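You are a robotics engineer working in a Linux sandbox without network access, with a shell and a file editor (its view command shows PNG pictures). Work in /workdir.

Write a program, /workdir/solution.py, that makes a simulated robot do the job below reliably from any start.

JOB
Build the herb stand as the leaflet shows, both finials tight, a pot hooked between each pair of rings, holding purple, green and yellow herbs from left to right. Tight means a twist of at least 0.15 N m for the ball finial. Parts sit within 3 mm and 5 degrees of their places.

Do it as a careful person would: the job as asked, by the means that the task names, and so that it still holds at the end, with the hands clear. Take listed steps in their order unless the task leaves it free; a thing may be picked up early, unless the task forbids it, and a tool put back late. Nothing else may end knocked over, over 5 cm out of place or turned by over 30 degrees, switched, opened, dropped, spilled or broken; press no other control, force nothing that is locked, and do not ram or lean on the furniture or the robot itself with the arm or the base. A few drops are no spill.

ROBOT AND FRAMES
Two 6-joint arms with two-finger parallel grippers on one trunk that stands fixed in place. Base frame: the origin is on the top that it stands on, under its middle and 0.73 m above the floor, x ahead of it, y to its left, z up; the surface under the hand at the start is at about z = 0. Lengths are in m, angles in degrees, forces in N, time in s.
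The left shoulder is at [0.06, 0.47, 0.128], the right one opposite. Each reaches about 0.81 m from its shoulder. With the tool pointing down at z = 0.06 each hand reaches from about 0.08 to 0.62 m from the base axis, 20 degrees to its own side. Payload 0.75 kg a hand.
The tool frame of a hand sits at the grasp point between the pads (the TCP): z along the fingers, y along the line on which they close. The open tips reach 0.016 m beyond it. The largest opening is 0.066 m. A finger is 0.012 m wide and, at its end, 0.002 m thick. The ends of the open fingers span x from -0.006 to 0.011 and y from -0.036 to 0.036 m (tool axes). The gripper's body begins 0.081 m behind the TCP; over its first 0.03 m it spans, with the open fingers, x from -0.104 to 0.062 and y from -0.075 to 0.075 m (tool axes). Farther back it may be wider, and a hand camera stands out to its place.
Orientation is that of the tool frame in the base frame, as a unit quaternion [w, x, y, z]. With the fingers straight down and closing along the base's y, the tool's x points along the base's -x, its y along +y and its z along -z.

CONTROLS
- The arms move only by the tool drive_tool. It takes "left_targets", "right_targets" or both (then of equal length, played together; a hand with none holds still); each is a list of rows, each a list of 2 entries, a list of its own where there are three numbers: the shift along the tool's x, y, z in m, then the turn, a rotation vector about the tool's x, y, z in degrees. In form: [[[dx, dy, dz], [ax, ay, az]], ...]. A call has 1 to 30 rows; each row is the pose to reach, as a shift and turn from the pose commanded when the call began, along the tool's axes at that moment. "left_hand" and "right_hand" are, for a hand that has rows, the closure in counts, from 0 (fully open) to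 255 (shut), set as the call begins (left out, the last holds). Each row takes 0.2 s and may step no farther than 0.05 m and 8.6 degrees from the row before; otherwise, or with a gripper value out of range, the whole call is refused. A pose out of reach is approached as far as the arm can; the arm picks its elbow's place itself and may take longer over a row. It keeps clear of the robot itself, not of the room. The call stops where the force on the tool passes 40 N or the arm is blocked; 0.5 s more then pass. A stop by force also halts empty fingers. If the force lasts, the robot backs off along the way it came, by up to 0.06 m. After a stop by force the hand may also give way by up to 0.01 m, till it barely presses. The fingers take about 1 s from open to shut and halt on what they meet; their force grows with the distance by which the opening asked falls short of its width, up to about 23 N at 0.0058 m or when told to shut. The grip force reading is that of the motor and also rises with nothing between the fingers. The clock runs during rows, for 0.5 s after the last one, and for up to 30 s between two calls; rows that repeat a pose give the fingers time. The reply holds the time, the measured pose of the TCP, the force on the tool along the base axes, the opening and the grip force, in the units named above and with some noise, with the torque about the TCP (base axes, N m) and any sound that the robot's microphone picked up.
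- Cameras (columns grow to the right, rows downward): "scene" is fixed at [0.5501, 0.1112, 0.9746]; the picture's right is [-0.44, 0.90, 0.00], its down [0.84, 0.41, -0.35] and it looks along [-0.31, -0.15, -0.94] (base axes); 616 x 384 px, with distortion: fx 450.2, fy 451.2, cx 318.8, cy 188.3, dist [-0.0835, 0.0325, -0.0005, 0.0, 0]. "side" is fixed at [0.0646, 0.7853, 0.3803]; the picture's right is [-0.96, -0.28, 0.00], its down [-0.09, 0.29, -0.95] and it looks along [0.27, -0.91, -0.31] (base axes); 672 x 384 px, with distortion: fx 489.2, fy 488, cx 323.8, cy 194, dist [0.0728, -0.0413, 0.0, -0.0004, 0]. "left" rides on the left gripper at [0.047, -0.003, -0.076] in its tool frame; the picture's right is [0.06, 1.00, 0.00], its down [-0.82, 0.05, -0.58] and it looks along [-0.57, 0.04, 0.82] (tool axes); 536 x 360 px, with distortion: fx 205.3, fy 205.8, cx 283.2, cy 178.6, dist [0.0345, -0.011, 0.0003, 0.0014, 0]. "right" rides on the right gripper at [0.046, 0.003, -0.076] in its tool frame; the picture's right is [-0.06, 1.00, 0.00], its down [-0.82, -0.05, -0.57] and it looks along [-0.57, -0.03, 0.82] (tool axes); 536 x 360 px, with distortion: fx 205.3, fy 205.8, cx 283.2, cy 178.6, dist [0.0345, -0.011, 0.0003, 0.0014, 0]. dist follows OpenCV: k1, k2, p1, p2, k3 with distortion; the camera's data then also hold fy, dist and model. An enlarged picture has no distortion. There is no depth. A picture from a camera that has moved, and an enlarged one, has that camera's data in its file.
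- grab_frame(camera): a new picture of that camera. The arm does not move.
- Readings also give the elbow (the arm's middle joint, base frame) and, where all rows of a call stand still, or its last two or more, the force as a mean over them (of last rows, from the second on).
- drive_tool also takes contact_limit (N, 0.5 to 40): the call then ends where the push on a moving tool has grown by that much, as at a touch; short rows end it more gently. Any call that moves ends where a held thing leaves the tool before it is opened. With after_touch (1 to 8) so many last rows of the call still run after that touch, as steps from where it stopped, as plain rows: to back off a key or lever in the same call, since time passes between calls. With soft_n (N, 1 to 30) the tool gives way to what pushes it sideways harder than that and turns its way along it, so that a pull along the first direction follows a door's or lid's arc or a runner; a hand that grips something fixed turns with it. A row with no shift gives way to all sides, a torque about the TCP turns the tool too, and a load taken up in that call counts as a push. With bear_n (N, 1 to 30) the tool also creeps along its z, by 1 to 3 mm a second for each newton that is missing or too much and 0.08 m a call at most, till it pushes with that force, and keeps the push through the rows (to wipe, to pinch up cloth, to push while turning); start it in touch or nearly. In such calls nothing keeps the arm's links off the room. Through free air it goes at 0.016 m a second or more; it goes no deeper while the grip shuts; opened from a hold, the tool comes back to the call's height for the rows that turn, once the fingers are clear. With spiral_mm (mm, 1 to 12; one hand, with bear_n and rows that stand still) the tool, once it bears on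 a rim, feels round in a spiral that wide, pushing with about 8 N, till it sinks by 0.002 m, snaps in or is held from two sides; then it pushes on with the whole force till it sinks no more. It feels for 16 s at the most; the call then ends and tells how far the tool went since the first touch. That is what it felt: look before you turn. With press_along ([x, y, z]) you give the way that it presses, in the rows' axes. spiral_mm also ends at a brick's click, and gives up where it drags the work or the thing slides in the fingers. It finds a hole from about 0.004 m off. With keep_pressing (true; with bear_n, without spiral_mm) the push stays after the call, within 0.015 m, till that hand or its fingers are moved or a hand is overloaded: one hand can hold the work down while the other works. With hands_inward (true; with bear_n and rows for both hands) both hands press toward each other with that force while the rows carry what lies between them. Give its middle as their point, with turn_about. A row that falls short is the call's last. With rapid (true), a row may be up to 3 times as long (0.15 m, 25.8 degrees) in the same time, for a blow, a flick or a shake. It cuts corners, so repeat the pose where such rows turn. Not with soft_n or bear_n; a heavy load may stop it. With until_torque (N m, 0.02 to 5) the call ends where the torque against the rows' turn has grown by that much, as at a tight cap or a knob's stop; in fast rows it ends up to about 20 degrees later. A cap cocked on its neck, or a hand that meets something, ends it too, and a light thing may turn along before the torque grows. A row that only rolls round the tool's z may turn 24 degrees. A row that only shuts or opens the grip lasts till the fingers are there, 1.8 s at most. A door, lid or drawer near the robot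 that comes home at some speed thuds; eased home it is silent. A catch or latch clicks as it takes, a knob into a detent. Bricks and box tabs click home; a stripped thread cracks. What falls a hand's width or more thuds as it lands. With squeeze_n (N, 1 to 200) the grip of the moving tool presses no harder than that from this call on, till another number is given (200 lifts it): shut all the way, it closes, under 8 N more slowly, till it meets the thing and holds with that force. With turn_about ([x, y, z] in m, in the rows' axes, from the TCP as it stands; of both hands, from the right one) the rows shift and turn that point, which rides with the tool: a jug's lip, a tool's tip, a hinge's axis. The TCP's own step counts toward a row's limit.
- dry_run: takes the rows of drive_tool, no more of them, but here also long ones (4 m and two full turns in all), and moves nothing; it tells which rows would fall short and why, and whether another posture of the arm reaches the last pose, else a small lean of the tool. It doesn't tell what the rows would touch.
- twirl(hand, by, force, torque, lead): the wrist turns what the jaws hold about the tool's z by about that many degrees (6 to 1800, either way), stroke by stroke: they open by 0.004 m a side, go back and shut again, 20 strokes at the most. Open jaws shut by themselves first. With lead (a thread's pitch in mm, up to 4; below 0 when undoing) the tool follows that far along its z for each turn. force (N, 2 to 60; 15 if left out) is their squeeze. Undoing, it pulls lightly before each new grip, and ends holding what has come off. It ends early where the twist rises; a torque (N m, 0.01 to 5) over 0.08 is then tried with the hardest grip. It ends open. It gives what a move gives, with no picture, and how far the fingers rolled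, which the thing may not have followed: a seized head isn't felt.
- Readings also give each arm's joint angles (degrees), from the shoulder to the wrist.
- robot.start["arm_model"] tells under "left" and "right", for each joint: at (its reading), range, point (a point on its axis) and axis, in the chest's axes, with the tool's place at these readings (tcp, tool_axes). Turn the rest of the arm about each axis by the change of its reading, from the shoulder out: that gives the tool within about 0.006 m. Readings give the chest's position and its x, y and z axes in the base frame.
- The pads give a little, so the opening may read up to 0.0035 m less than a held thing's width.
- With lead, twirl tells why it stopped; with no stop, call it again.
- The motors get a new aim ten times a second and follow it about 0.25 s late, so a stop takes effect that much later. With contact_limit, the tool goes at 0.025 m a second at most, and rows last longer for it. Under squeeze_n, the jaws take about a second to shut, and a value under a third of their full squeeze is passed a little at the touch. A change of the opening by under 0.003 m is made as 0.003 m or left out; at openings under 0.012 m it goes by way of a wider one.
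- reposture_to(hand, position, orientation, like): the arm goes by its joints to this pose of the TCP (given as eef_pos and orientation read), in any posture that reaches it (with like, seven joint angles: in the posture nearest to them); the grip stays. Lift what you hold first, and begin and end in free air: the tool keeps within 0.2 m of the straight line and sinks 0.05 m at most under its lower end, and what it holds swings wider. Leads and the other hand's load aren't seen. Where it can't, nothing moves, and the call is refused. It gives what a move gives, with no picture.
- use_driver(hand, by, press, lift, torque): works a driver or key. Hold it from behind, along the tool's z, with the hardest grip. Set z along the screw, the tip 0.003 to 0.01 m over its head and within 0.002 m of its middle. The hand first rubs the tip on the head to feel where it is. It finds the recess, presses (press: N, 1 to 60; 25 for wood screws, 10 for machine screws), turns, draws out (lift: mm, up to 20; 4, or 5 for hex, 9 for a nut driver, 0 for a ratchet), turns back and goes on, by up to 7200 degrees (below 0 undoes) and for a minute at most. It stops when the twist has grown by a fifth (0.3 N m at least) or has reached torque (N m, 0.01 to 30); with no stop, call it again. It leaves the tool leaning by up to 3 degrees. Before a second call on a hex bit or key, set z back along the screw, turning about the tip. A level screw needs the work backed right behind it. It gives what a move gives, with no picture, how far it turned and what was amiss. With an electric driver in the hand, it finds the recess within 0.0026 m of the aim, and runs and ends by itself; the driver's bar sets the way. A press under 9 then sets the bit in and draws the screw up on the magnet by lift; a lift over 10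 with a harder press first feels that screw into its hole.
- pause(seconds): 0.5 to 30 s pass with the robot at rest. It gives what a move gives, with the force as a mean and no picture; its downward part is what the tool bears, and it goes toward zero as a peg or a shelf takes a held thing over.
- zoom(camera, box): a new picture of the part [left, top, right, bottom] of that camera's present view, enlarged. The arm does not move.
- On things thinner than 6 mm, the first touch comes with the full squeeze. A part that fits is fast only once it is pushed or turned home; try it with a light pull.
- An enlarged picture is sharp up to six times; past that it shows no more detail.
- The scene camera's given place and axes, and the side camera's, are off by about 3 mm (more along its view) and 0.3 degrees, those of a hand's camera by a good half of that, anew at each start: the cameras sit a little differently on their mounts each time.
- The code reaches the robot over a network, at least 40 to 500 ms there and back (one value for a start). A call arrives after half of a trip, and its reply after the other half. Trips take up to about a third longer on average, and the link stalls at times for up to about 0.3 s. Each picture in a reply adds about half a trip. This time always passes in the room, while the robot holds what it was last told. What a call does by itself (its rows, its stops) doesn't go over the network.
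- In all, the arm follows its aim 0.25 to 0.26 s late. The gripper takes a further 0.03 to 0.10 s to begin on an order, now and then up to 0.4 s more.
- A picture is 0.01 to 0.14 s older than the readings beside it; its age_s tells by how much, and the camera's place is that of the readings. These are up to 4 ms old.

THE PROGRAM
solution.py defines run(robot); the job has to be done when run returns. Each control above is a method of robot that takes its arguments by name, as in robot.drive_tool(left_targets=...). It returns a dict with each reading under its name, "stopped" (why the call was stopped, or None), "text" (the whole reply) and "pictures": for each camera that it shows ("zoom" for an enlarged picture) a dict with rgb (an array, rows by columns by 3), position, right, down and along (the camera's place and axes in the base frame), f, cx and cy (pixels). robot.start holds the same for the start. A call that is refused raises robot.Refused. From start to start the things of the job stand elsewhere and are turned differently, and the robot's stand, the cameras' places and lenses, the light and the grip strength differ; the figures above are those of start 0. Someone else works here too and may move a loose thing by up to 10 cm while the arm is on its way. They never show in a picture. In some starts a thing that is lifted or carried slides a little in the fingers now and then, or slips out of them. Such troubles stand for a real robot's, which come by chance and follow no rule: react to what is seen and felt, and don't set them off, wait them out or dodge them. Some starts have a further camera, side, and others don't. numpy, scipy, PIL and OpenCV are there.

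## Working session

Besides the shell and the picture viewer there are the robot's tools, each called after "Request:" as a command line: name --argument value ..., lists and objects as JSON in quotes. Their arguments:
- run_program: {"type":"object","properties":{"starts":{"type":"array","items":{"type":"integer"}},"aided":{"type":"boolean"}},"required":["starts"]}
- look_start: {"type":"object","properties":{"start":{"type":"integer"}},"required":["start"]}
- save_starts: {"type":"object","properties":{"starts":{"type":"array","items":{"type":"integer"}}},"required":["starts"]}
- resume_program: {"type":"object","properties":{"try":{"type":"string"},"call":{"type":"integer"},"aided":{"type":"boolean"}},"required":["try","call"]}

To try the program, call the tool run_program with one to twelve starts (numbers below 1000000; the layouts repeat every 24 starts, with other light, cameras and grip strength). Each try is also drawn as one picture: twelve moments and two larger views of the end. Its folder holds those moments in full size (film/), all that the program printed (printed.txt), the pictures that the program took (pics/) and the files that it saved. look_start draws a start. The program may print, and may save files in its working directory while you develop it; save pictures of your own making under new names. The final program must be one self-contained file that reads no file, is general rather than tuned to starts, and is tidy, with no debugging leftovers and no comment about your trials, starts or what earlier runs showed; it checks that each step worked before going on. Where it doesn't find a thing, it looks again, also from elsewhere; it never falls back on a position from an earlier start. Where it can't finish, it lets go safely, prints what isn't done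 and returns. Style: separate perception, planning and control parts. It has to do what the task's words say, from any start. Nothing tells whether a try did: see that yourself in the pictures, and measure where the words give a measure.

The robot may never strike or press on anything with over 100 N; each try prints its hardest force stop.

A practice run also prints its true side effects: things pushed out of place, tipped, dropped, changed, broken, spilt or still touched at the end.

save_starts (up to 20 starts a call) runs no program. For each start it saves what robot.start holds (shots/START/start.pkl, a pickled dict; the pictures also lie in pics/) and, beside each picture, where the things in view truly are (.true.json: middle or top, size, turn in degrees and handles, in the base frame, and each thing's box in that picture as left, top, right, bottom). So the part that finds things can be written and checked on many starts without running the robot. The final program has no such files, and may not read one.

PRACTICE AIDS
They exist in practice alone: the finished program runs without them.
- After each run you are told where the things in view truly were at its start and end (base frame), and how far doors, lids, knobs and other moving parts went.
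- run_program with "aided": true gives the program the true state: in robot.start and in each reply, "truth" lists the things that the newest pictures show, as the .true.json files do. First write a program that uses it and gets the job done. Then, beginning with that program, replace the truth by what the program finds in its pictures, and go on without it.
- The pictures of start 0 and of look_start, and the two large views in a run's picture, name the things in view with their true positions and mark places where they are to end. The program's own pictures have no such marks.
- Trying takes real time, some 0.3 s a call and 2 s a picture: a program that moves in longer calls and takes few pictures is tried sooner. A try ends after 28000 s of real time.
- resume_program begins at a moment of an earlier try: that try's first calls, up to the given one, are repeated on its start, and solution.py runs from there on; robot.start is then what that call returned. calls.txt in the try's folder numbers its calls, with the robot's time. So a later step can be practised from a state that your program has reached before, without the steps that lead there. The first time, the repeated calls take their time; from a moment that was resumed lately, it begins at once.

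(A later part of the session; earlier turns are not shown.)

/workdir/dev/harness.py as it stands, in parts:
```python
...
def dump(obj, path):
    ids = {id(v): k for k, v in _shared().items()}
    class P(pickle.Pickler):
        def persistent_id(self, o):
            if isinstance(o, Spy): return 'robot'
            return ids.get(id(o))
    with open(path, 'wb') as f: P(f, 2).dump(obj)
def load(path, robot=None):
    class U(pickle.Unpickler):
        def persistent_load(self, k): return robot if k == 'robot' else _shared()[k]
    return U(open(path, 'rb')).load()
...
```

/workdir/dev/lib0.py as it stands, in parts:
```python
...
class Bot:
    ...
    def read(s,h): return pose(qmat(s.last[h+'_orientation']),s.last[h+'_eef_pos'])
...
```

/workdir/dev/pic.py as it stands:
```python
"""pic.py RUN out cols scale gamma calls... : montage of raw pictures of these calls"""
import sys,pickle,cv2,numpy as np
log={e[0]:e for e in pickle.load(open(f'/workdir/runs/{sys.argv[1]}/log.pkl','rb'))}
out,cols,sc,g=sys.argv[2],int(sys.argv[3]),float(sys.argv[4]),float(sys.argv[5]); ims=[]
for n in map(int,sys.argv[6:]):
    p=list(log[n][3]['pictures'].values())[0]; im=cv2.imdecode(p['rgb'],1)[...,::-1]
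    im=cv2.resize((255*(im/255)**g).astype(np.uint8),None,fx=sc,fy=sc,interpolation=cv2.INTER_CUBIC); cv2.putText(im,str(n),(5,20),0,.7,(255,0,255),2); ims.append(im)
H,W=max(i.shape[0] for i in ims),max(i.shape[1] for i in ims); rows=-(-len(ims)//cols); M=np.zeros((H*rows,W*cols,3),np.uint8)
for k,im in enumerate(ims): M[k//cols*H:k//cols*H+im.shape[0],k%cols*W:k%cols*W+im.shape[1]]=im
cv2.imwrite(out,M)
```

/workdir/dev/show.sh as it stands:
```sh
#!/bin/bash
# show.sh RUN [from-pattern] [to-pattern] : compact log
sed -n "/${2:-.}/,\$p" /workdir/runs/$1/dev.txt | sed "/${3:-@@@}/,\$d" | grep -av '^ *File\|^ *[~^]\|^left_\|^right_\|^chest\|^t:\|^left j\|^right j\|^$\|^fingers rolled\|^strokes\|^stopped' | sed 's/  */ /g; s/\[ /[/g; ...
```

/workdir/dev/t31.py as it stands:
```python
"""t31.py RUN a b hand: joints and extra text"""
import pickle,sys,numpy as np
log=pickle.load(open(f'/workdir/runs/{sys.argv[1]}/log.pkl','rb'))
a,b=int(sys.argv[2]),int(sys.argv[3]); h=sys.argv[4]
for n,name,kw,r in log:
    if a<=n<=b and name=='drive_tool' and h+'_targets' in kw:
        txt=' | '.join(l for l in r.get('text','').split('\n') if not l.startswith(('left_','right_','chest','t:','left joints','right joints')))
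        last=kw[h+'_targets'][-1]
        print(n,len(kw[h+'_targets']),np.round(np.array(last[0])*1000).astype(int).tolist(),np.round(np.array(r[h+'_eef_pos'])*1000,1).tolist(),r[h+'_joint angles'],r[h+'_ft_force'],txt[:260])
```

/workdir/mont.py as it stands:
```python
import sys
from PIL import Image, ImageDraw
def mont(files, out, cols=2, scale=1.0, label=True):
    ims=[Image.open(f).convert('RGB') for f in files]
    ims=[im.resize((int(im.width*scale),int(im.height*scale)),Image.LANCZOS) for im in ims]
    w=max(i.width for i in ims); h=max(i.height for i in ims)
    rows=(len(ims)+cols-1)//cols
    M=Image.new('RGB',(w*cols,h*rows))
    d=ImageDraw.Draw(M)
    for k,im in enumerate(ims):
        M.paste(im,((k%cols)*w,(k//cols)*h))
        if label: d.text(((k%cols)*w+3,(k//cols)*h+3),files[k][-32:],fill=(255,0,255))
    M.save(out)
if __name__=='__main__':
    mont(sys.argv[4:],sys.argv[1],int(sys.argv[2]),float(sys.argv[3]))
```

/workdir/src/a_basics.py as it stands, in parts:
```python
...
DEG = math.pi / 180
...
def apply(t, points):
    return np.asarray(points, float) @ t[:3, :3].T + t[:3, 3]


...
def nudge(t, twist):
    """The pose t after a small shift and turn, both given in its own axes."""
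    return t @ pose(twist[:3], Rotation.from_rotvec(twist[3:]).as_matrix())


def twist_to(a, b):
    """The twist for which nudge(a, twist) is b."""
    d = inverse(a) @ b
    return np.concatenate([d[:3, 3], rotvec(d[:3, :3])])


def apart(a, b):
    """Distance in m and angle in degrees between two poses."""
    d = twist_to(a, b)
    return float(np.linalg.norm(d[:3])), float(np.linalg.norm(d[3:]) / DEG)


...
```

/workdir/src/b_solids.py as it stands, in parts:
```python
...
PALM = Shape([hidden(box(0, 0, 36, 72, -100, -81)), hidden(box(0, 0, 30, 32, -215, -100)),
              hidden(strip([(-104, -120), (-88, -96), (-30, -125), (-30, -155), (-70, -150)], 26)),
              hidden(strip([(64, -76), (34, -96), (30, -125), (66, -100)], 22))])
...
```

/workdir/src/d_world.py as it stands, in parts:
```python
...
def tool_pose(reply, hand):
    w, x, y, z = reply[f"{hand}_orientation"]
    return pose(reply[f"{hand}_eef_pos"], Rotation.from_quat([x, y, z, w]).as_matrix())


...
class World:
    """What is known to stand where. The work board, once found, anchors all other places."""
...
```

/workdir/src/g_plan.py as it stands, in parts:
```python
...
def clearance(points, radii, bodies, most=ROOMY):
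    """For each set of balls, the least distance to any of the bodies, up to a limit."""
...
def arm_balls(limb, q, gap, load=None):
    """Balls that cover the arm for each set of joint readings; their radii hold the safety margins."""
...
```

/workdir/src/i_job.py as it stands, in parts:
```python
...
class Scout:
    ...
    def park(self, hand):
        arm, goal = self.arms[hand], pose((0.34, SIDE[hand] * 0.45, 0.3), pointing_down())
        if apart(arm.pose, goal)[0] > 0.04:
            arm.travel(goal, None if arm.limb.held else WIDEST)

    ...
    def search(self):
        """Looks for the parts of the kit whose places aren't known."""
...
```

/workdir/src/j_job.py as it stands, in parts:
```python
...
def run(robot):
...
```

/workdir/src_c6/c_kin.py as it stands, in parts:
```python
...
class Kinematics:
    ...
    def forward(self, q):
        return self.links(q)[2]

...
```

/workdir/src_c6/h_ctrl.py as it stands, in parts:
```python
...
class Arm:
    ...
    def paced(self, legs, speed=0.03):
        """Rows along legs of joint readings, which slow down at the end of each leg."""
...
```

```bash
cd /workdir && W=200 dev/show.sh 027_start32 "step 7" | head -30; python3 dev/t31.py 027_start32 640 671 right | cut -c1-200 | tail -5;  python3 dev/t31.py 027_start32 630 671 left | cut -c1-200 | tail -5; ls runs/027_start32 runs/027_start32/film
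```

```text
=== step 7 finial at call 630 t 1039.3
 [632] foot [-0.4 -0.2 -0. ] r[-0. 0. 0.] scene says [-0.1 0.3 -0. ] r[-0. 0. 0.] 1.00
 [636] presence yellow herb 0.7142857142857143
ROUTE finial at [359. -227. 26.] tilt 0 spare 1.0: ('right', 6, 0.9, 'direct')
 [642] r d1.4/0.19 m 1.00 | finial 0.90/127 d1.9/0.7 E(0.1 0.2 -0.1 t0/0)
 [645] r d0.9/0.18 m 0.99 | finial 0.88/50 d0.3/0.1 E(0.0 0.3 -0.4 t0/0)
 settle 0.9/6.0 -> 0.21/0.3 in 2
 gripped 25.8 32.7
 [650] r d0.3/0.05 m 1.00 | finial 1.00/35 d1.0/0.8 E(0.1 0.1 -0.0 t1/0)
 watcher True [-94. 160. 96.]
 [656] r d0.5/0.09 l d0.7/0.24 m 0.88 | finial 0.95/146 d1.1/0.8 E(-0.1 0.5 0.2 t1/1) | post 0.77/48 d0.4/0.2
 settle 0.6/2.2 -> 0.44/2.1 in 4
 [665] r d0.6/0.14 l d0.1/0.07 m 0.88 | finial 0.96/111 d0.0/0.7 E(-1.1 0.0 0.5 t1/1) | post 0.89/44 d0.1/0.1
 sink 5.4 went 4.2 F [4.4, 4.6, 9.3]
 [670] r d0.6/0.17 l d0.2/0.08 m 0.88 | finial 0.95/108 d0.3/1.0 E(-0.5 0.3 0.5 t2/1) | post 0.93/42 d0.1/0.1
 gate True [-2.59]
finial: the left arm has no clear way
finial: the right arm has no clear way
finial: the right arm has no clear way
finial: the right arm has no clear way
finial: the right arm has no clear way
finial: the right arm has no clear way
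finial: the right arm has no clear way
finial: the right arm has no clear way
finial: the right arm has no clear way
finial: the right arm has no clear way
finial: the right arm has no clear way
finial: the right arm has no clear way
finial: the right arm has no clear way
finial: the right arm has no clear way
659 5 [0, 0, 0] [384.3, -121.5, 212.3] [48.0, 23.6, 0.0, 60.2, -2.3, 95.4, 3.6] [2.6, 2.2, 1.9] 
660 5 [0, 0, -3] [384.0, -122.1, 214.9] [48.0, 23.6, 0.0, 59.6, -2.3, 96.0, 3.6] [2.3, 2.2, 2.1] 
661 5 [0, 0, 0] [384.1, -122.0, 214.6] [48.0, 23.6, 0.0, 59.7, -2.3, 95.9, 3.6] [2.2, 2.7, 2.0] 
666 2 [0, 0, 5] [384.6, -121.4, 209.8] [48.0, 23.6, 0.0, 60.5, -2.3, 95.0, 3.6] [4.4, 4.6, 9.3] 
671 5 [0, 0, 0] [384.0, -121.7, 206.7] [48.1, 23.6, 0.0, 61.3, -2.4, 94.5, 3.5] [2.0, 2.1, 1.1] 
631 19 [-310, -22, -49] [334.2, 468.1, 301.0] [0.3, -14.3, 0.0, 91.3, 0.1, 103.5, 0.7] [4.4, -0.6, 4.3] 
652 20 [-6, -506, 38] [340.8, -34.0, 259.0] [62.0, 23.2, 0.0, 57.7, -3.6, 66.5, 2.9] [-2.3, 5.9, -2.7] 
runs/027_start32:
calls.txt
ck00_0.pkl
ck01_40.pkl
ck02_98.pkl
ck03_153.pkl
ck04_322.pkl
ck05_452.pkl
ck06_532.pkl
ck07_630.pkl
dev.txt
film
film.png
log.pkl
ov
pics
printed.txt
solution.py

runs/027_start32/film:
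00_0s.png
01_26s.png
02_76s.png
03_117s.png
04_171s.png
05_245s.png
06_392s.png
07_539s.png
08_664s.png
09_777s.png
10_962s.png
11_1102s.png
```

```bash
cd /workdir && grep -a anchor runs/027_start30/dev.txt; rm -f v/m.png; python3 dev/pic.py 027_start30 v/m.png 2 1.3 0.8 965 984
```

```text
anchor off [ 0.71 -5.44  0.  ] 0.22555086703802707 leaflet [0.04 2.05]
```

View /workdir/v/m.png

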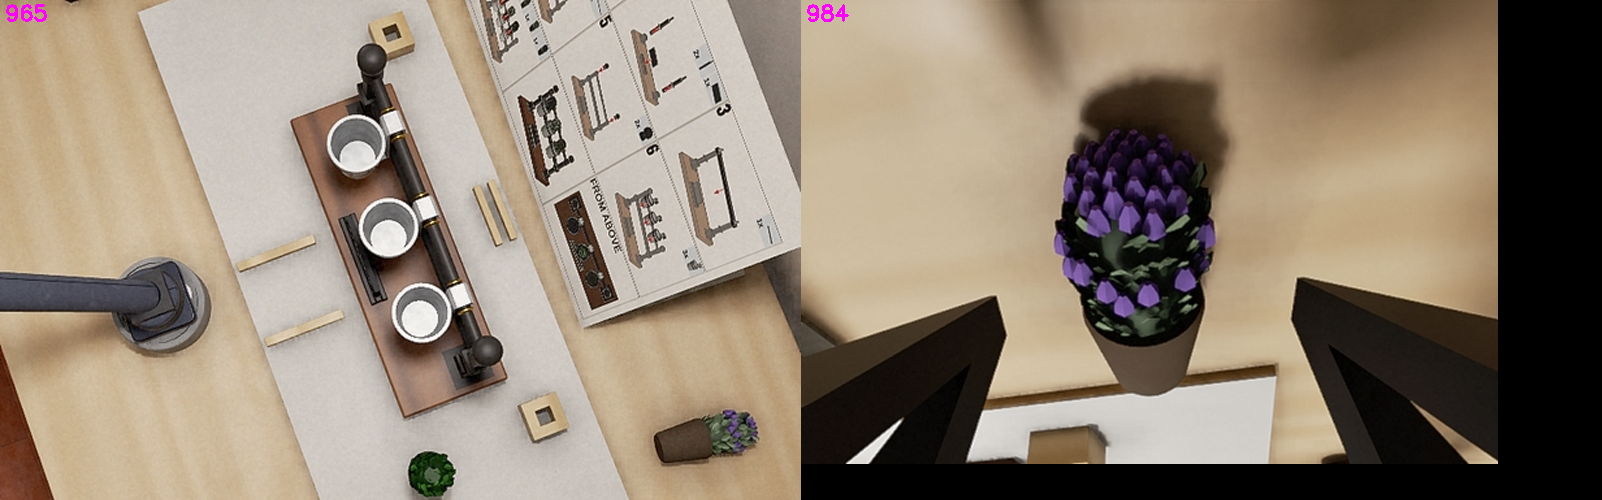

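View /workdir/runs/027_start30/film.png

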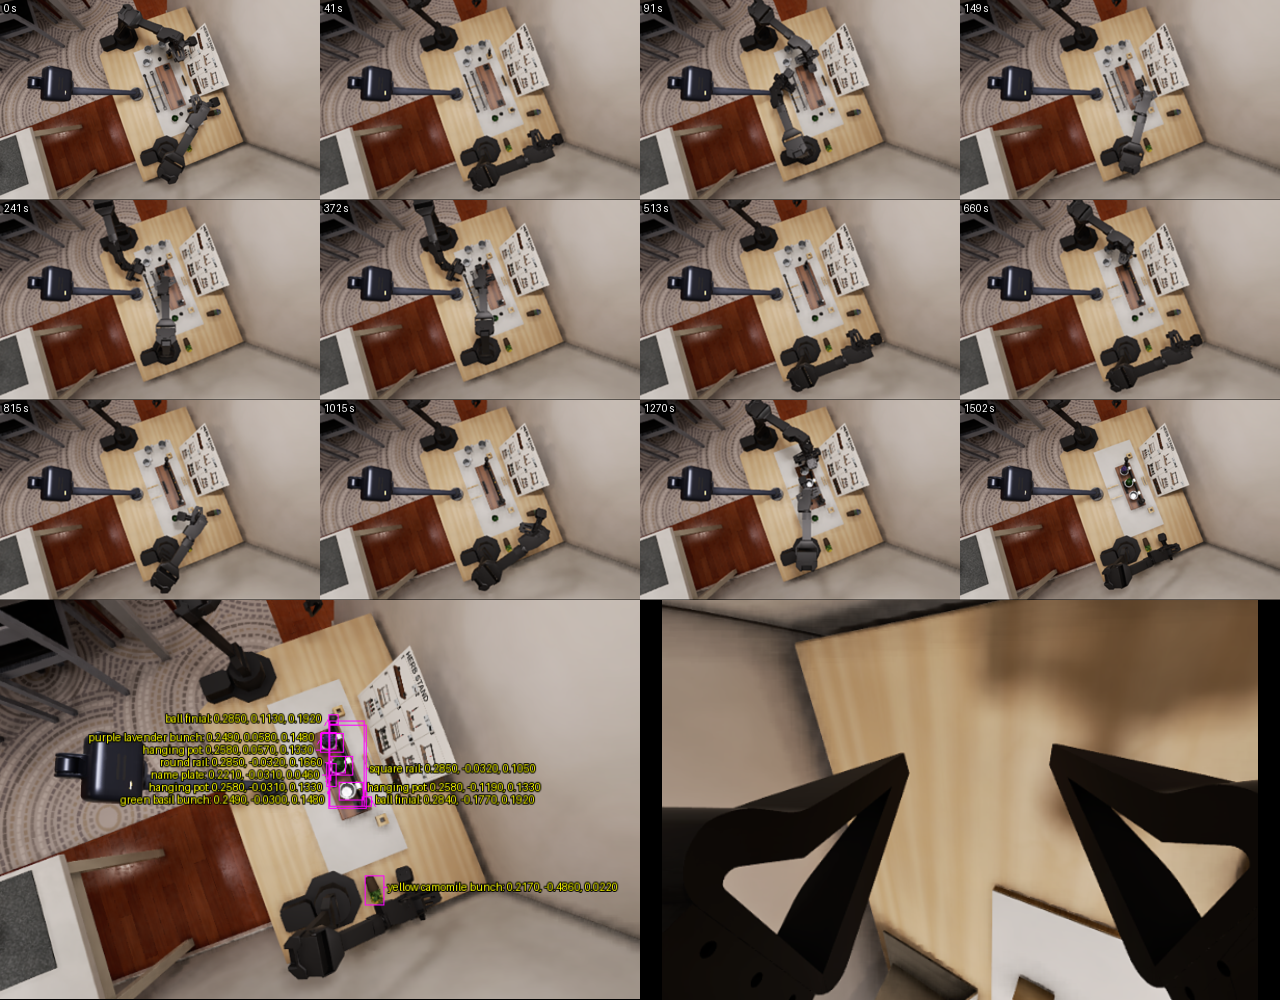

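```bash
cd /workdir && python3 - <<'E'
import pickle
log=pickle.load(open('runs/027_start30/log.pkl','rb'))
for n,name,kw,r in log:
    if n in (969,975,991): print(r['text']); print(kw)
E
```

```text
t: 1293.7
left_eef_pos: [0.3339, 0.4559, 0.2966]
left_orientation: [-0.01, -0.015, 1.0, -0.005]
left_ft_force: [1.6, 0.2, 0.7]
left_torque: [-0.03, 0.14, -0.01]
left_finger_gap: 0.0655
left_finger_force: 0.1
left_joint angles: [2.4, -14.1, 0.0, 92.0, 0.7, 103.2, 4.3]
left_elbow: [0.0452, 0.4709, 0.4342]
right_eef_pos: [0.5099, -0.3844, 0.1695]
right_orientation: [-0.187, 0.026, 0.979, 0.08]
right_ft_force: [-5.2, -0.5, -1.4]
right_torque: [0.07, -0.03, -0.05]
right_finger_gap: 0.0658
right_finger_force: 0.1
right_joint angles: [5.7, 36.1, 0.0, 50.5, 12.8, 113.4, 11.7]
right_elbow: [0.2839, -0.448, 0.3351]
right joints allow a turn about the tool's z of: [160.0, -180.0]
chest position: [0.0002, 0.0, 0.1279]
chest axes: [[1.0, 0.0001, 0.0], [-0.0001, 1.0, 0.0], [0.0, 0.0, 1.0]]
stops so far: 1, the hardest at 51 N
stopped in row 10 (right hand): the force on the tool passed its limit at 51 N (the readings are from after the stop); the commanded pose is now the measured one
{'right_targets': [[[-0.032681813607463694, 0.010697742019796674, 0.010008192168581787], [-1.4685453082456643, 3.0183856853501463, 0.11175068484208601]], [[-0.05880938669915048, 0.020393806367589806, 0.020447996598931706], [-2.9636367428745545, 5.41383748804105, 0.2606247553136341]], [[-0.08369196178948457, 0.029843422944959785, 0.033761756329482695], [-4.414546565613705, 7.782762976658266, 0.42401767013726427]], [[-0.10707270971688876, 0.039012316637393574, 0.04972846127291644], [-5.8247080653770995, 10.126600312908138, 0.6004827476055896]], [[-0.1287284157823133, 0.047870475585108374, 0.0681176375677354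], [-7.19728633382325, 12.446766948974927, 0.7887440848905617]], [[-0.14846676723491714, 0.05639170695484014, 0.08869213647333349], [-8.535192604085582, 14.744627315403163, 0.9876715201947966]], [[-0.1661240035126363, 0.06455326884851054, 0.11121030653540337], [-9.841101819298297, 17.02147160463101, 1.1962590417314898]], [[-0.1815629112512645, 0.07233556965450577, 0.13542772995050115], [-11.11747171477907, 19.278502862790255, 1.4136063491759912]], [[-0.19467112586536556, 0.07972192471633127, 0.16109865945250157], [-12.366562248186975, 21.516830196810787, 1.6389032209740806]], [[-0.20535969256520165, 0.0866983600702465, 0.18797725562992396], [-13.5904546129543, 23.73746639579064, 1.8714163318472274]], [[-0.21058230704512199, 0.09068225657045187, 0.20458067423542653], [-14.3134357072868, 25.06162362893748, 2.0140949973891593]], [[-0.21356183779777999, 0.09325345363116716, 0.21581869575608573], [-14.791069357143142, 25.941328662664176, 2.11047818057882]]], 'right_hand': 8}
t: 1303.7
left_eef_pos: [0.334, 0.4558, 0.2965]
left_orientation: [-0.01, -0.015, 1.0, -0.004]
left_ft_force: [0.7, -0.1, -0.2]
left_torque: [0.0, 0.1, -0.02]
left_finger_gap: 0.0655
left_finger_force: 0.1
left_joint angles: [2.5, -14.1, 0.0, 92.0, 0.6, 103.2, 4.3]
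left_elbow: [0.0452, 0.4709, 0.4342]
right_eef_pos: [0.5092, -0.3845, 0.1635]
right_orientation: [-0.19, 0.028, 0.978, 0.075]
right_ft_force: [-6.2, -1.3, -0.9]
right_torque: [0.04, -0.31, -0.02]
right_finger_gap: 0.0658
right_finger_force: 0.1
right_joint angles: [5.9, 36.3, 0.0, 51.3, 12.2, 112.8, 11.8]
right_elbow: [0.285, -0.4471, 0.3342]
right joints allow a turn about the tool's z of: [160.0, -180.0]
chest position: [0.0002, 0.0, 0.1279]
chest axes: [[1.0, 0.0001, 0.0], [-0.0001, 1.0, 0.0], [0.0, 0.0, 1.0]]
stops so far: 2, the hardest at 51 N
stopped in row 11 (right hand): the force on the tool passed its limit at 48 N (the readings are from after the stop); the commanded pose is now the measured one
{'right_targets': [[[-0.029258420832971532, 0.010917752926994928, 0.009034417616958168], [-1.715101958653432, 3.407915580032579, 0.5501528279921001]], [[-0.05398691925725374, 0.019977321673500636, 0.018213527265349694], [-3.2339788619758627, 5.666916328671062, 0.7272681745994731]], [[-0.07768427887169294, 0.02881081676559316, 0.029952865996468347], [-4.715527624362867, 7.901587131507356, 0.9159677706783717]], [[-0.10013176163329024, 0.037393639100625375, 0.04407474481926524], [-6.1627911322908036, 10.113309223987574, 1.1150073573442725]], [[-0.12107918636459991, 0.04606030022979962, 0.060373799656867705], [-7.571472447680109, 12.3036052083579, 1.271883134224997]], [[-0.14039680103208496, 0.054501765669386804, 0.07867640294763001], [-8.948731219968169, 14.474938047866583, 1.433170621573439]], [[-0.15794255209418745, 0.0626667313966075, 0.09878923710533843], [-10.297573532352661, 16.62846081825674, 1.6027676775795276]], [[-0.1735864812862174, 0.070535707365599, 0.12050848812262435], [-11.619921578240776, 18.76468310974503, 1.779821946581857]], [[-0.18722506827995583, 0.07809473915541792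, 0.1436367113036241], [-12.918079755595427, 20.884923071907448, 1.963627162019994]], [[-0.19876946118609135, 0.08533016607663174, 0.1679709111072059], [-14.193910352904906, 22.989960212444526, 2.153505304040321]], [[-0.20814710646275453, 0.09222905409318055, 0.1933028996954203], [-15.448915611330245, 25.08012325754107, 2.3487976688883596]], [[-0.2127116643055979, 0.0962033556539103, 0.20889875498975802], [-16.192716025745707, 26.327546590799603, 2.4683486942485153]], [[-0.21530677285955696, 0.09878333274245638, 0.21943581095837628], [-16.685024483579706, 27.15658029179817, 2.5489781513151]]], 'right_hand': 8}
t: 1333.9
left_eef_pos: [0.3341, 0.4557, 0.2965]
left_orientation: [-0.009, -0.015, 1.0, -0.004]
left_ft_force: [0.0, -1.0, 0.0]
left_torque: [0.0, 0.03, -0.01]
left_finger_gap: 0.0655
left_finger_force: 0.0
left_joint angles: [2.5, -14.1, 0.0, 92.1, 0.6, 103.1, 4.3]
left_elbow: [0.045, 0.4711, 0.433]
right_eef_pos: [0.5084, -0.3837, 0.1822]
right_orientation: [-0.196, 0.037, 0.977, 0.073]
right_ft_force: [-2.0, 0.0, 4.6]
right_torque: [0.1, -1.1, -0.31]
right_finger_gap: 0.0658
right_finger_force: 0.1
right_joint angles: [6.0, 37.2, 0.0, 46.5, 12.7, 117.4, 14.0]
right_elbow: [0.2879, -0.446, 0.3309]
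right joints allow a turn about the tool's z of: [160.0, -180.0]
chest position: [0.0002, 0.0, 0.1279]
chest axes: [[1.0, 0.0002, 0.0001], [-0.0002, 1.0, 0.0], [-0.0001, 0.0, 1.0]]
stops so far: 3, the hardest at 58 N
stopped in row 10 (right hand): the force on the tool passed its limit at 58 N (the readings are from after the stop); the commanded pose is now the measured one
{'right_targets': [[[-0.030624491067395898, 0.011270457252524735, 0.005725937134839487], [-1.7376242839669886, 3.446205570895267, 0.21548016665254077]], [[-0.05696907948889213, 0.02083428149683847, 0.012264602952755221], [-3.2575273216245564, 5.761937677538933, 0.5140956969057088]], [[-0.082390115072205, 0.030241292673090614, 0.02192440281574487], [-4.726434778799489, 8.069859046590569, 0.7908157942300327]], [[-0.10656213994731445, 0.03943909496567233, 0.034529946442471815], [-6.146899274279888, 10.36954101003219, 1.0453807482256248]], [[-0.12918782554008146, 0.048378300842935484, 0.04987934369491906], [-7.521190958589137, 12.660402780794987, 1.2775055350080782]], [[-0.15000279204992129, 0.05701424304386021, 0.06775030754294514], [-8.85156500724855, 14.942114062418337, 1.486923956330068]], [[-0.16877135382804986, 0.0653052008984305, 0.08790050638909067], [-10.139993663238112, 17.21411730273027, 1.673341290055158]], [[-0.18528842087220426, 0.07321294830357966, 0.11007074768397429], [-11.388252617888085, 19.475722424556956, 1.8364531217070674]], [[-0.19938047536946973, 0.08070301293714938, 0.1339881046743844], [-12.597959134682405, 21.726135110403337, 1.9759550667224286]], [[-0.21090613484423765, 0.08774482745162882, 0.15936898243097494], [-13.770592244938344, 23.964461159085864, 2.091549886435193]], [[-0.21975653357078923, 0.0943118837596647, 0.1859223532757785], [-14.907513930775124, 26.18971848500952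, 2.1829548425695053]], [[-0.2237492519231608, 0.09801443974892526, 0.20229295910989614], [-15.572994496632585, 27.518041857907644, 2.226073337736259]], [[-0.22585541890375632, 0.10038187003473353, 0.2133531453452306], [-16.009990252282908, 28.40085512941064, 2.249908692557604]]], 'right_hand': 8}
```

```bash
cd /workdir && cat > dev/t33.py <<'E'
import pickle,sys,glob,re,numpy as np,collections
for f in sorted(glob.glob('/workdir/src/*.py')): exec(compile(open(f).read(),f,'exec'))
np.set_printoptions(linewidth=200,suppress=True,precision=1)
start=pickle.load(open('/workdir/shots/0/start.pkl','rb'))
w=World(start)
rows=pickle.load(open('/workdir/v/qs.pkl','rb'))
best=collections.defaultdict(list)
for d,n,h,q,gap,out in rows:
    limb=w.limbs[h]; p,r=arm_balls(limb,q[None],gap); p=p[0][:-6]
    best[d].append((p[:,0].max()*1000,n,h,p[p[:,0].argmax()]*1000))
for d,v in best.items():
    if d.startswith('027'):
        v.sort(key=lambda e:-e[0]); print(d,[(round(a),n,h[0],np.round(p[1:]).tolist()) for a,n,h,p in v[:4]])
E
python3 dev/t33.py; python3 - <<'E'
import json,glob
for s in range(12):
    f=glob.glob(f'/workdir/shots/{s}/*scene*.true.json')+glob.glob(f'/workdir/shots/{s}/pics/*scene*.true.json')
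    T=json.load(open(f[0])); T=T if isinstance(T,list) else T.get('things',T)
    print(s,[(t['name'],t['centre'],t.get('size')) for t in T if t['name'] in('leaflet','herb stand foot') or 'table' in t['name'] or 'wall' in t['name']])
E
rm -f v/m.png; python3 mont.py v/m.png 4 0.6 runs/027_start{24,25,27,28,29,30,31,32,33,34,35}/film/00_*.png
```

```text
027_start24 [(536, 177, 'l', [106.0, 327.0]), (519, 178, 'l', [49.0, 291.0]), (504, 989, 'r', [-246.0, 210.0]), (504, 990, 'r', [-245.0, 209.0])]
027_start25 [(467, 164, 'l', [469.0, 498.0]), (465, 95, 'r', [-457.0, 474.0]), (453, 762, 'l', [223.0, 237.0]), (452, 61, 'l', [212.0, 269.0])]
027_start27 [(502, 106, 'r', [-234.0, 232.0]), (501, 168, 'r', [5.0, 162.0]), (501, 169, 'r', [3.0, 124.0]), (501, 105, 'r', [-232.0, 318.0])]
027_start28 [(504, 1095, 'r', [-268.0, 206.0]), (504, 1094, 'r', [-267.0, 206.0]), (504, 1096, 'r', [-269.0, 233.0]), (503, 1092, 'r', [-268.0, 204.0])]
027_start29 [(528, 930, 'r', [-289.0, 207.0]), (528, 932, 'r', [-289.0, 206.0]), (528, 931, 'r', [-289.0, 206.0]), (528, 933, 'r', [-289.0, 233.0])]
027_start30 [(679, 1001, 'r', [-384.0, 251.0]), (678, 998, 'r', [-379.0, 247.0]), (674, 982, 'r', [-325.0, 255.0]), (659, 981, 'r', [-360.0, 311.0])]
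027_start31 [(504, 99, 'r', [-183.0, 230.0]), (503, 98, 'r', [-232.0, 317.0]), (503, 101, 'r', [-183.0, 225.0]), (503, 105, 'r', [-183.0, 226.0])]
027_start32 [(550, 59, 'l', [216.0, 227.0]), (550, 60, 'l', [216.0, 227.0]), (550, 58, 'l', [216.0, 227.0]), (550, 65, 'l', [216.0, 264.0])]
027_start33 [(537, 1058, 'r', [-127.0, 476.0]), (497, 1063, 'l', [135.0, 268.0]), (470, 1062, 'r', [-66.0, 161.0]), (457, 199, 'l', [52.0, 174.0])]
027_start34 [(516, 878, 'r', [-272.0, 228.0]), (516, 880, 'r', [-271.0, 255.0]), (516, 879, 'r', [-272.0, 227.0]), (515, 876, 'r', [-273.0, 234.0])]
027_start35 [(471, 1033, 'r', [-282.0, 411.0]), (463, 187, 'l', [471.0, 504.0]), (451, 131, 'r', [-188.0, 225.0]), (451, 129, 'r', [-187.0, 233.0])]
0 [('herb stand foot', [0.31, 0.017, 0.032], [0.35, 0.12, 0.048]), ('leaflet', [0.59, -0.017, 0.133], [0.42, 0.193, 0.265])]
1 [('herb stand foot', [0.26, -0.033, 0.032], [0.35, 0.12, 0.048]), ('leaflet', [0.521, 0.057, 0.133], [0.42, 0.193, 0.265])]
2 [('herb stand foot', [0.36, -0.033, 0.032], [0.35, 0.12, 0.048]), ('leaflet', [0.631, 0.008, 0.133], [0.42, 0.193, 0.265])]
3 [('herb stand foot', [0.31, -0.033, 0.032], [0.35, 0.12, 0.048]), ('leaflet', [0.576, -0.045, 0.133], [0.42, 0.193, 0.265])]
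4 [('herb stand foot', [0.31, 0.017, 0.032], [0.35, 0.12, 0.048]), ('leaflet', [0.572, -0.028, 0.133], [0.42, 0.193, 0.265])]
5 [('herb stand foot', [0.31, 0.017, 0.032], [0.35, 0.12, 0.048]), ('leaflet', [0.571, 0.031, 0.133], [0.42, 0.193, 0.265])]
6 [('leaflet', [0.524, 0.02, 0.133], [0.42, 0.193, 0.265]), ('herb stand foot', [0.26, -0.033, 0.032], [0.35, 0.12, 0.048])]
7 [('herb stand foot', [0.31, 0.017, 0.032], [0.35, 0.12, 0.048]), ('leaflet', [0.563, -0.018, 0.133], [0.42, 0.193, 0.265])]
8 [('herb stand foot', [0.36, 0.017, 0.032], [0.35, 0.12, 0.048]), ('leaflet', [0.623, -0.066, 0.133], [0.42, 0.193, 0.265])]
9 [('herb stand foot', [0.26, 0.017, 0.032], [0.35, 0.12, 0.048]), ('leaflet', [0.512, 0.029, 0.133], [0.42, 0.193, 0.265])]
10 [('herb stand foot', [0.31, 0.017, 0.032], [0.35, 0.12, 0.048]), ('leaflet', [0.565, -0.03, 0.133], [0.42, 0.193, 0.265])]
11 [('leaflet', [0.538, 0.074, 0.133], [0.42, 0.193, 0.265]), ('herb stand foot', [0.26, 0.017, 0.032], [0.35, 0.12, 0.048])]
```

View /workdir/v/m.png

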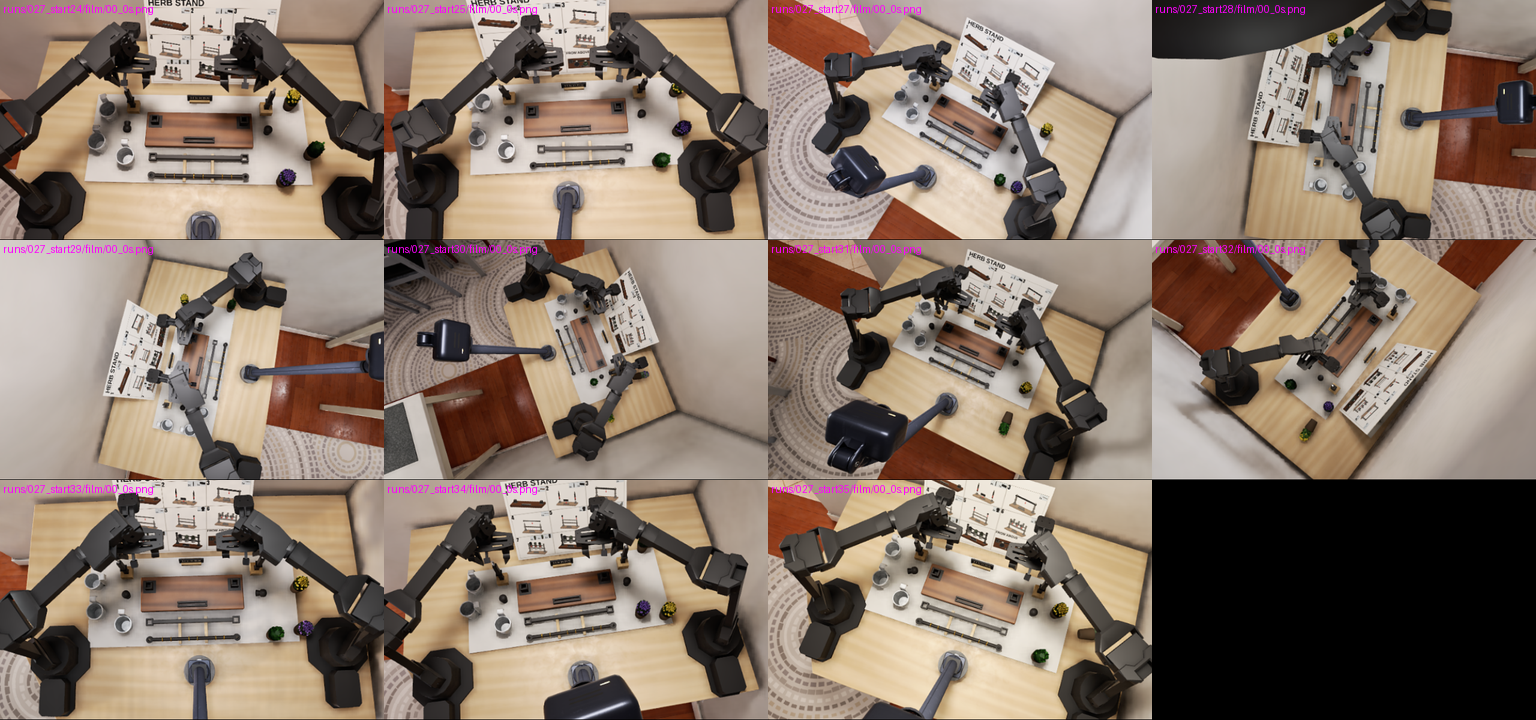

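```bash
cd /workdir && cat > dev/t34.py <<'E'
import pickle,sys,glob,re,numpy as np,collections
for f in sorted(glob.glob('/workdir/src/*.py')): exec(compile(open(f).read(),f,'exec'))
np.set_printoptions(linewidth=200,suppress=True,precision=1)
log={e[0]:e for e in pickle.load(open('/workdir/runs/027_start30/log.pkl','rb'))}
for n,prev in ((969,964),(975,970),(991,986)):
    p0=tool_pose(log[prev][3],'right'); rows=log[n][2]['right_targets']
    for k in range(6,len(rows)):
        t=nudge(p0,np.r_[rows[k][0],np.array(rows[k][1])*DEG]); pts=apply(t,PALM.points); i=pts[:,0].argmax()
        print(n,k+1,t[:3,3]*1000,pts[i]*1000,PALM.points[i]*1000)
    t=tool_pose(log[n][3],'right'); pts=apply(t,PALM.points); i=pts[:,0].argmax(); print(' after',t[:3,3]*1000,pts[i]*1000)
for n in (982,998,1001,1002,1010):
    if log[n][1]=='drive_tool':
        t=tool_pose(log[n][3],'right'); pts=apply(t,PALM.points); i=pts[:,0].argmax(); print(n,t[:3,3]*1000,pts[i]*1000,PALM.points[i]*1000,log[n][3]['right_ft_force'],log[n][3]['right_joint angles'])
E
python3 dev/t34.py
```

```text
969 7 [ 503.7 -385.8  180.5] [ 642.3 -378.6  261.9] [-104.   26. -120.]
969 8 [ 518.3 -378.8  155.5] [ 660.  -374.1  231.5] [-104.   26. -120.]
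969 9 [ 530.4 -372.3  129.1] [ 675.  -370.   199.7] [-104.   26. -120.]
969 10 [ 540.1 -366.2  101.7] [ 687.3 -366.2  166.6] [-104.   26. -120.]
969 11 [ 544.7 -362.8   84.8] [ 693.4 -364.1  146.3] [-104.   26. -120.]
969 12 [ 547.3 -360.5   73.3] [ 696.9 -362.7  132.6] [-104.   26. -120.]
 after [ 509.9 -384.4  169.5] [ 652.  -380.9  244.9]
975 7 [ 490.  -393.7  193.9] [ 627.1 -385.2  277.7] [-104.   26. -120.]
975 8 [ 505.1 -387.1  171.3] [ 645.2 -381.4  250.2] [-104.   26. -120.]
975 9 [ 518.1 -381.   147.5] [ 661.1 -377.8  221.2] [-104.   26. -120.]
975 10 [ 529.  -375.2  122.5] [ 674.6 -374.4  191. ] [-104.   26. -120.]
975 11 [ 537.8 -369.8   96.5] [ 685.7 -371.3  159.8] [-104.   26. -120.]
975 12 [ 541.9 -366.8   80.6] [ 691.2 -369.6  140.6] [-104.   26. -120.]
975 13 [ 544.2 -364.8   69.9] [ 694.4 -368.5  127.7] [-104.   26. -120.]
 after [ 509.2 -384.5  163.5] [ 651.8 -380.5  237.9]
991 7 [ 496.3 -387.2  198.2] [ 635.2 -378.8  279. ] [-104.   26. -120.]
991 8 [ 511.9 -380.3  175.1] [ 653.9 -374.3  250.5] [-104.   26. -120.]
991 9 [ 525.1 -373.8  150.4] [ 669.9 -370.1  220.3] [-104.   26. -120.]
991 10 [ 535.6 -367.9  124.3] [ 683.1 -366.2  188.6] [-104.   26. -120.]
991 11 [ 543.4 -362.6   97.1] [ 693.3 -362.6  155.7] [-104.   26. -120.]
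991 12 [ 546.7 -359.6   80.5] [ 697.9 -360.6  135.6] [-104.   26. -120.]
991 13 [ 548.4 -357.7   69.2] [ 700.4 -359.3  122. ] [-104.   26. -120.]
 after [ 508.4 -383.7  182.2] [ 652.1 -381.5  254.6]
982 [ 542.9 -350.4   81.5] [ 674.7 -325.9  255.2] [  30.  -32. -215.] [0.7, 0.5, 1.9] [11.5, 60.8, 0.0, 22.4, 7.4, 124.1, -157.5]
998 [ 542.6 -361.9   75.6] [ 678.2 -379.1  247.2] [  30.  -32. -215.] [-9.9, -1.9, -0.6] [6.2, 57.3, 0.0, 32.1, 18.4, 118.4, -166.0]
1001 [ 545.9 -362.6   78.3] [ 679.3 -384.1  251.2] [  30.  -32. -215.] [-1.9, -0.3, -1.8] [5.7, 57.6, 0.0, 30.9, 19.4, 118.5, -165.8]
1002 [ 521.9 -348.9   32.1] [ 655.7 -370.2  204.7] [  30.  -32. -215.] [12.6, 2.0, -2.4] [7.3, 51.3, 0.0, 51.9, 18.4, 104.1, -169.5]
1010 [ 518.9 -347.3   31.2] [ 652.6 -369.4  203.8] [  30.  -32. -215.] [-7.8, -1.2, 0.9] [7.5, 50.5, 0.0, 53.7, 18.5, 103.0, -169.4]
```

```bash
cd /workdir && cat > dev/s_self.py <<'E'
def script(job, spy, first):
    job.scout.park('left'); arm=job.arms['right']; kin=arm.limb.kin
    rng=np.random.default_rng(1); out=[]
    q0=np.array([15,-10,100,0,90,0.])
    for k,q6 in enumerate((-150,-90,-20,60,140)):
        q0[5]=q6; arm.run(arm.paced([np.linspace(arm.limb.q,q0,40)]))
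        for _ in range(90):
            qa=np.array([rng.uniform(0,60),rng.uniform(-20,0),rng.uniform(105,120),rng.uniform(-35,35),rng.uniform(45,110),q6+rng.uniform(-24,24)+(0 if abs(q6)>100 else rng.uniform(-20,20))])
            qb=qa+[0,rng.uniform(-25,10),rng.uniform(30,50),0,rng.uniform(-10,10),0]
            Q=np.linspace(qa,qb,30); T=kin.forward(Q)
            rows=[[t[:3].tolist(),(t[3:]/DEG).tolist()] for t in (twist_to(arm.command,p) for p in T)]
            try: r=spy.r.dry_run(right_targets=rows)
            except Exception as e: print('refused',e); continue
            txt=' | '.join(l for l in r['text'].split('\n') if not l.startswith(('left_','right_','chest','t:','left joints','right joints')))
            out.append((Q,txt))
    pickle.dump(out,open('self.pkl','wb'))
    for Q,t in out[:8]: print(t)
E
echo '{"script":"s_self.py"}' > dev/conf.json; cat build.sh; ./build.sh
```

```text
#!/bin/bash
cd /workdir
if [ "$1" = final ]; then cat src/*.py > solution.py; else cat src/*.py dev/harness.py > solution.py; fi
python3 -c "import ast;ast.parse(open('/workdir/solution.py').read())" && wc -l solution.py
2558 solution.py
```

Request:
run_program --starts '[25]' --aided true

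```text
start 25: the program ran to its end; ended at 82 s after 457 calls; force stops 0; side effects: none; picture: runs/028_start25/film.png
truly, at the start (base frame, m): name plate middle [0.375, -0.033, 0.026], turned -90.0 degrees; square post middle [0.34, -0.258, 0.086], turned -90.0 degrees; square rail middle [0.154, -0.06, 0.026], turned 88.0 degrees; hanging pot middle [0.316, 0.281, 0.049], turned 31.0 degrees; round rail middle [0.106, -0.033, 0.024], turned -90.0 degrees; purple lavender bunch middle [0.194, -0.376, 0.06], turned -176.0 degrees; yellow camomile bunch middle [0.334, -0.382, 0.06], turned 61.0 degrees; hanging pot middle [0.211, 0.287, 0.049], turned -90.0 degrees; green basil bunch middle [0.097, -0.297, 0.06], turned -82.0 degrees; square post middle [0.34, 0.192, 0.086], turned -90.0 degrees; hanging pot middle [0.166, 0.192, 0.049], turned -90.0 degrees; ball finial middle [0.26, 0.192, 0.027], turned -90.0 degrees; ball finial middle [0.26, -0.258, 0.027], turned -90.0 degrees; leaflet middle [0.521, 0.057, 0.133], turned -89.0 degrees; herb stand foot middle [0.26, -0.033, 0.032], turned -90.0 degrees; white work board middle [0.24, -0.033, 0.017], turned -90.0 degrees
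truly, at the end (base frame, m): name plate middle [0.375, -0.033, 0.026], turned -90.0 degrees; square post middle [0.34, -0.258, 0.086], turned -90.0 degrees; square rail middle [0.154, -0.06, 0.026], turned 88.0 degrees; hanging pot middle [0.316, 0.281, 0.049], turned 31.0 degrees; round rail middle [0.106, -0.033, 0.024], turned -90.0 degrees; purple lavender bunch middle [0.194, -0.376, 0.06], turned -176.0 degrees; yellow camomile bunch middle [0.334, -0.382, 0.06], turned 61.0 degrees; hanging pot middle [0.211, 0.287, 0.049], turned -90.0 degrees; green basil bunch middle [0.097, -0.297, 0.06], turned -82.0 degrees; square post middle [0.34, 0.192, 0.086], turned -90.0 degrees; hanging pot middle [0.166, 0.192, 0.049], turned -90.0 degrees; ball finial middle [0.26, 0.192, 0.027], turned -90.0 degrees; ball finial middle [0.26, -0.258, 0.027], turned -90.0 degrees; herb stand foot middle [0.26, -0.033, 0.032], turned -90.0 degrees; white work board middle [0.24, -0.033, 0.017], turned -90.0 degrees
```

```bash
cd /workdir && echo '{}' > dev/conf.json; cut -c1-420 runs/028_start25/dev.txt | head -12
```

```text
every row is in reach
right hand would fall short: row 24, 25, 26, 27, 28, 29, 30 (row 24: the arm would meet the robot's body; short by 0.009 m and 1.0 degrees; no clear posture reaches the last pose from here)
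right hand would fall short: row 20, 21, 22, 23, 24, 25, 26, 27, 28, 29, 30 (row 20: the arm would meet the robot's body; short by 0.009 m and 1.0 degrees; no clear posture reaches the last pose from here)
right hand would fall short: row 23, 24, 25, 26, 27, 28, 29, 30 (row 23: the arm would meet the robot's body; short by 0.01 m and 2.0 degrees; no clear posture reaches the last pose from here)
right hand would fall short: row 29, 30 (row 29: the arm would meet the robot's body; short by 0.004 m and 1.0 degrees; no clear posture reaches the last pose from here)
right hand would fall short: row 28, 29, 30 (row 28: the arm would meet the robot's body; short by 0.006 m and 1.0 degrees; no clear posture reaches the last pose from here)
right hand would fall short: row 29, 30 (row 29: the arm would meet the robot's body; short by 0.006 m and 1.0 degrees; no clear posture reaches the last pose from here; it does with the tool turned by [-5.0, -14.0, -1.0] degrees about the base axes)
right hand would fall short: row 30 (row 30: the arm would meet the robot's body; short by 0.009 m and 2.0 degrees; no clear posture reaches the last pose from here)
calls 7 t 70.5 real 185 {'drive_tool': 23}
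```

```bash
cd /workdir && cat > dev/t35.py <<'E'
import pickle,sys,glob,re,numpy as np,collections
for f in sorted(glob.glob('/workdir/src/*.py')): exec(compile(open(f).read(),f,'exec'))
np.set_printoptions(linewidth=200,suppress=True,precision=1)
start=pickle.load(open('/workdir/shots/25/start.pkl','rb')) if glob.glob('/workdir/shots/25') else pickle.load(open('/workdir/shots/0/start.pkl','rb'))
w=World(start); limb=w.limbs['right']
out=pickle.load(open('/workdir/runs/028_start25/self.pkl','rb'))
B=[];FREE=[]
for Q,t in out:
    m=re.search(r'\(row (\d+): ([^;]*); short by ([\d.]+)',t)
    if not m: FREE.append(Q[-1]); continue
    k=int(m.group(1))-1
    if 'body' in m.group(2) and k>0:
        step=apart(*limb.kin.forward(Q[k-1:k+1]))[0]
        B.append(Q[k]-(Q[k]-Q[k-1])*float(m.group(3))/step)
    else: print(m.group(0))
B=np.array(B); FREE=np.array(FREE); print(len(B),len(FREE)); pickle.dump((B,FREE),open('/workdir/v/selfb.pkl','wb'))
c=clearance(*arm_balls(limb,B,0.066),[w.plinths],0.1)*1000
for lo,hi in ((-180,-120),(-120,-60),(-60,20),(20,110),(110,180)):
    s=(B[:,5]>lo)&(B[:,5]<=hi); print(lo,hi,s.sum(),np.percentile(c[s],[0,10,50,90,100]))
import matplotlib; matplotlib.use('Agg'); import matplotlib.pyplot as plt
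fig,ax=plt.subplots(2,3,figsize=(15,8))
tool=limb.kin.forward(B); r=np.linalg.norm(tool[:,:2,3]-limb.kin.shoulder[:2],axis=1)*1000
for a,x,n in zip(ax.ravel(),[B[:,1],B[:,2],B[:,4],B[:,5],tool[:,2,3]*1000,r],['q2','q3','q5','q6','z','r']): a.scatter(x,c,c=B[:,5],s=8); a.set_title(n)
plt.savefig('/workdir/v/m.png',dpi=80)
E
rm -f v/m.png; python3 dev/t35.py
```

```text
312 138
-180 -120 68 [-32.6 -15.4   8.6  28.1  52.1]
-120 -60 62 [-31.7 -17.6   9.2  32.7  47.2]
-60 20 59 [-35.7 -14.6  13.1  36.1  48.1]
20 110 62 [-29.9 -12.2  11.7  30.8  46.5]
110 180 61 [-37.4 -20.9   4.9  32.3  48.1]Traceback (most recent call last):
  File "/workdir/dev/t35.py", line 20, in <module>
    import matplotlib; matplotlib.use('Agg'); import matplotlib.pyplot as plt
    ^^^^^^^^^^^^^^^^^
ModuleNotFoundError: No module named 'matplotlib'
```

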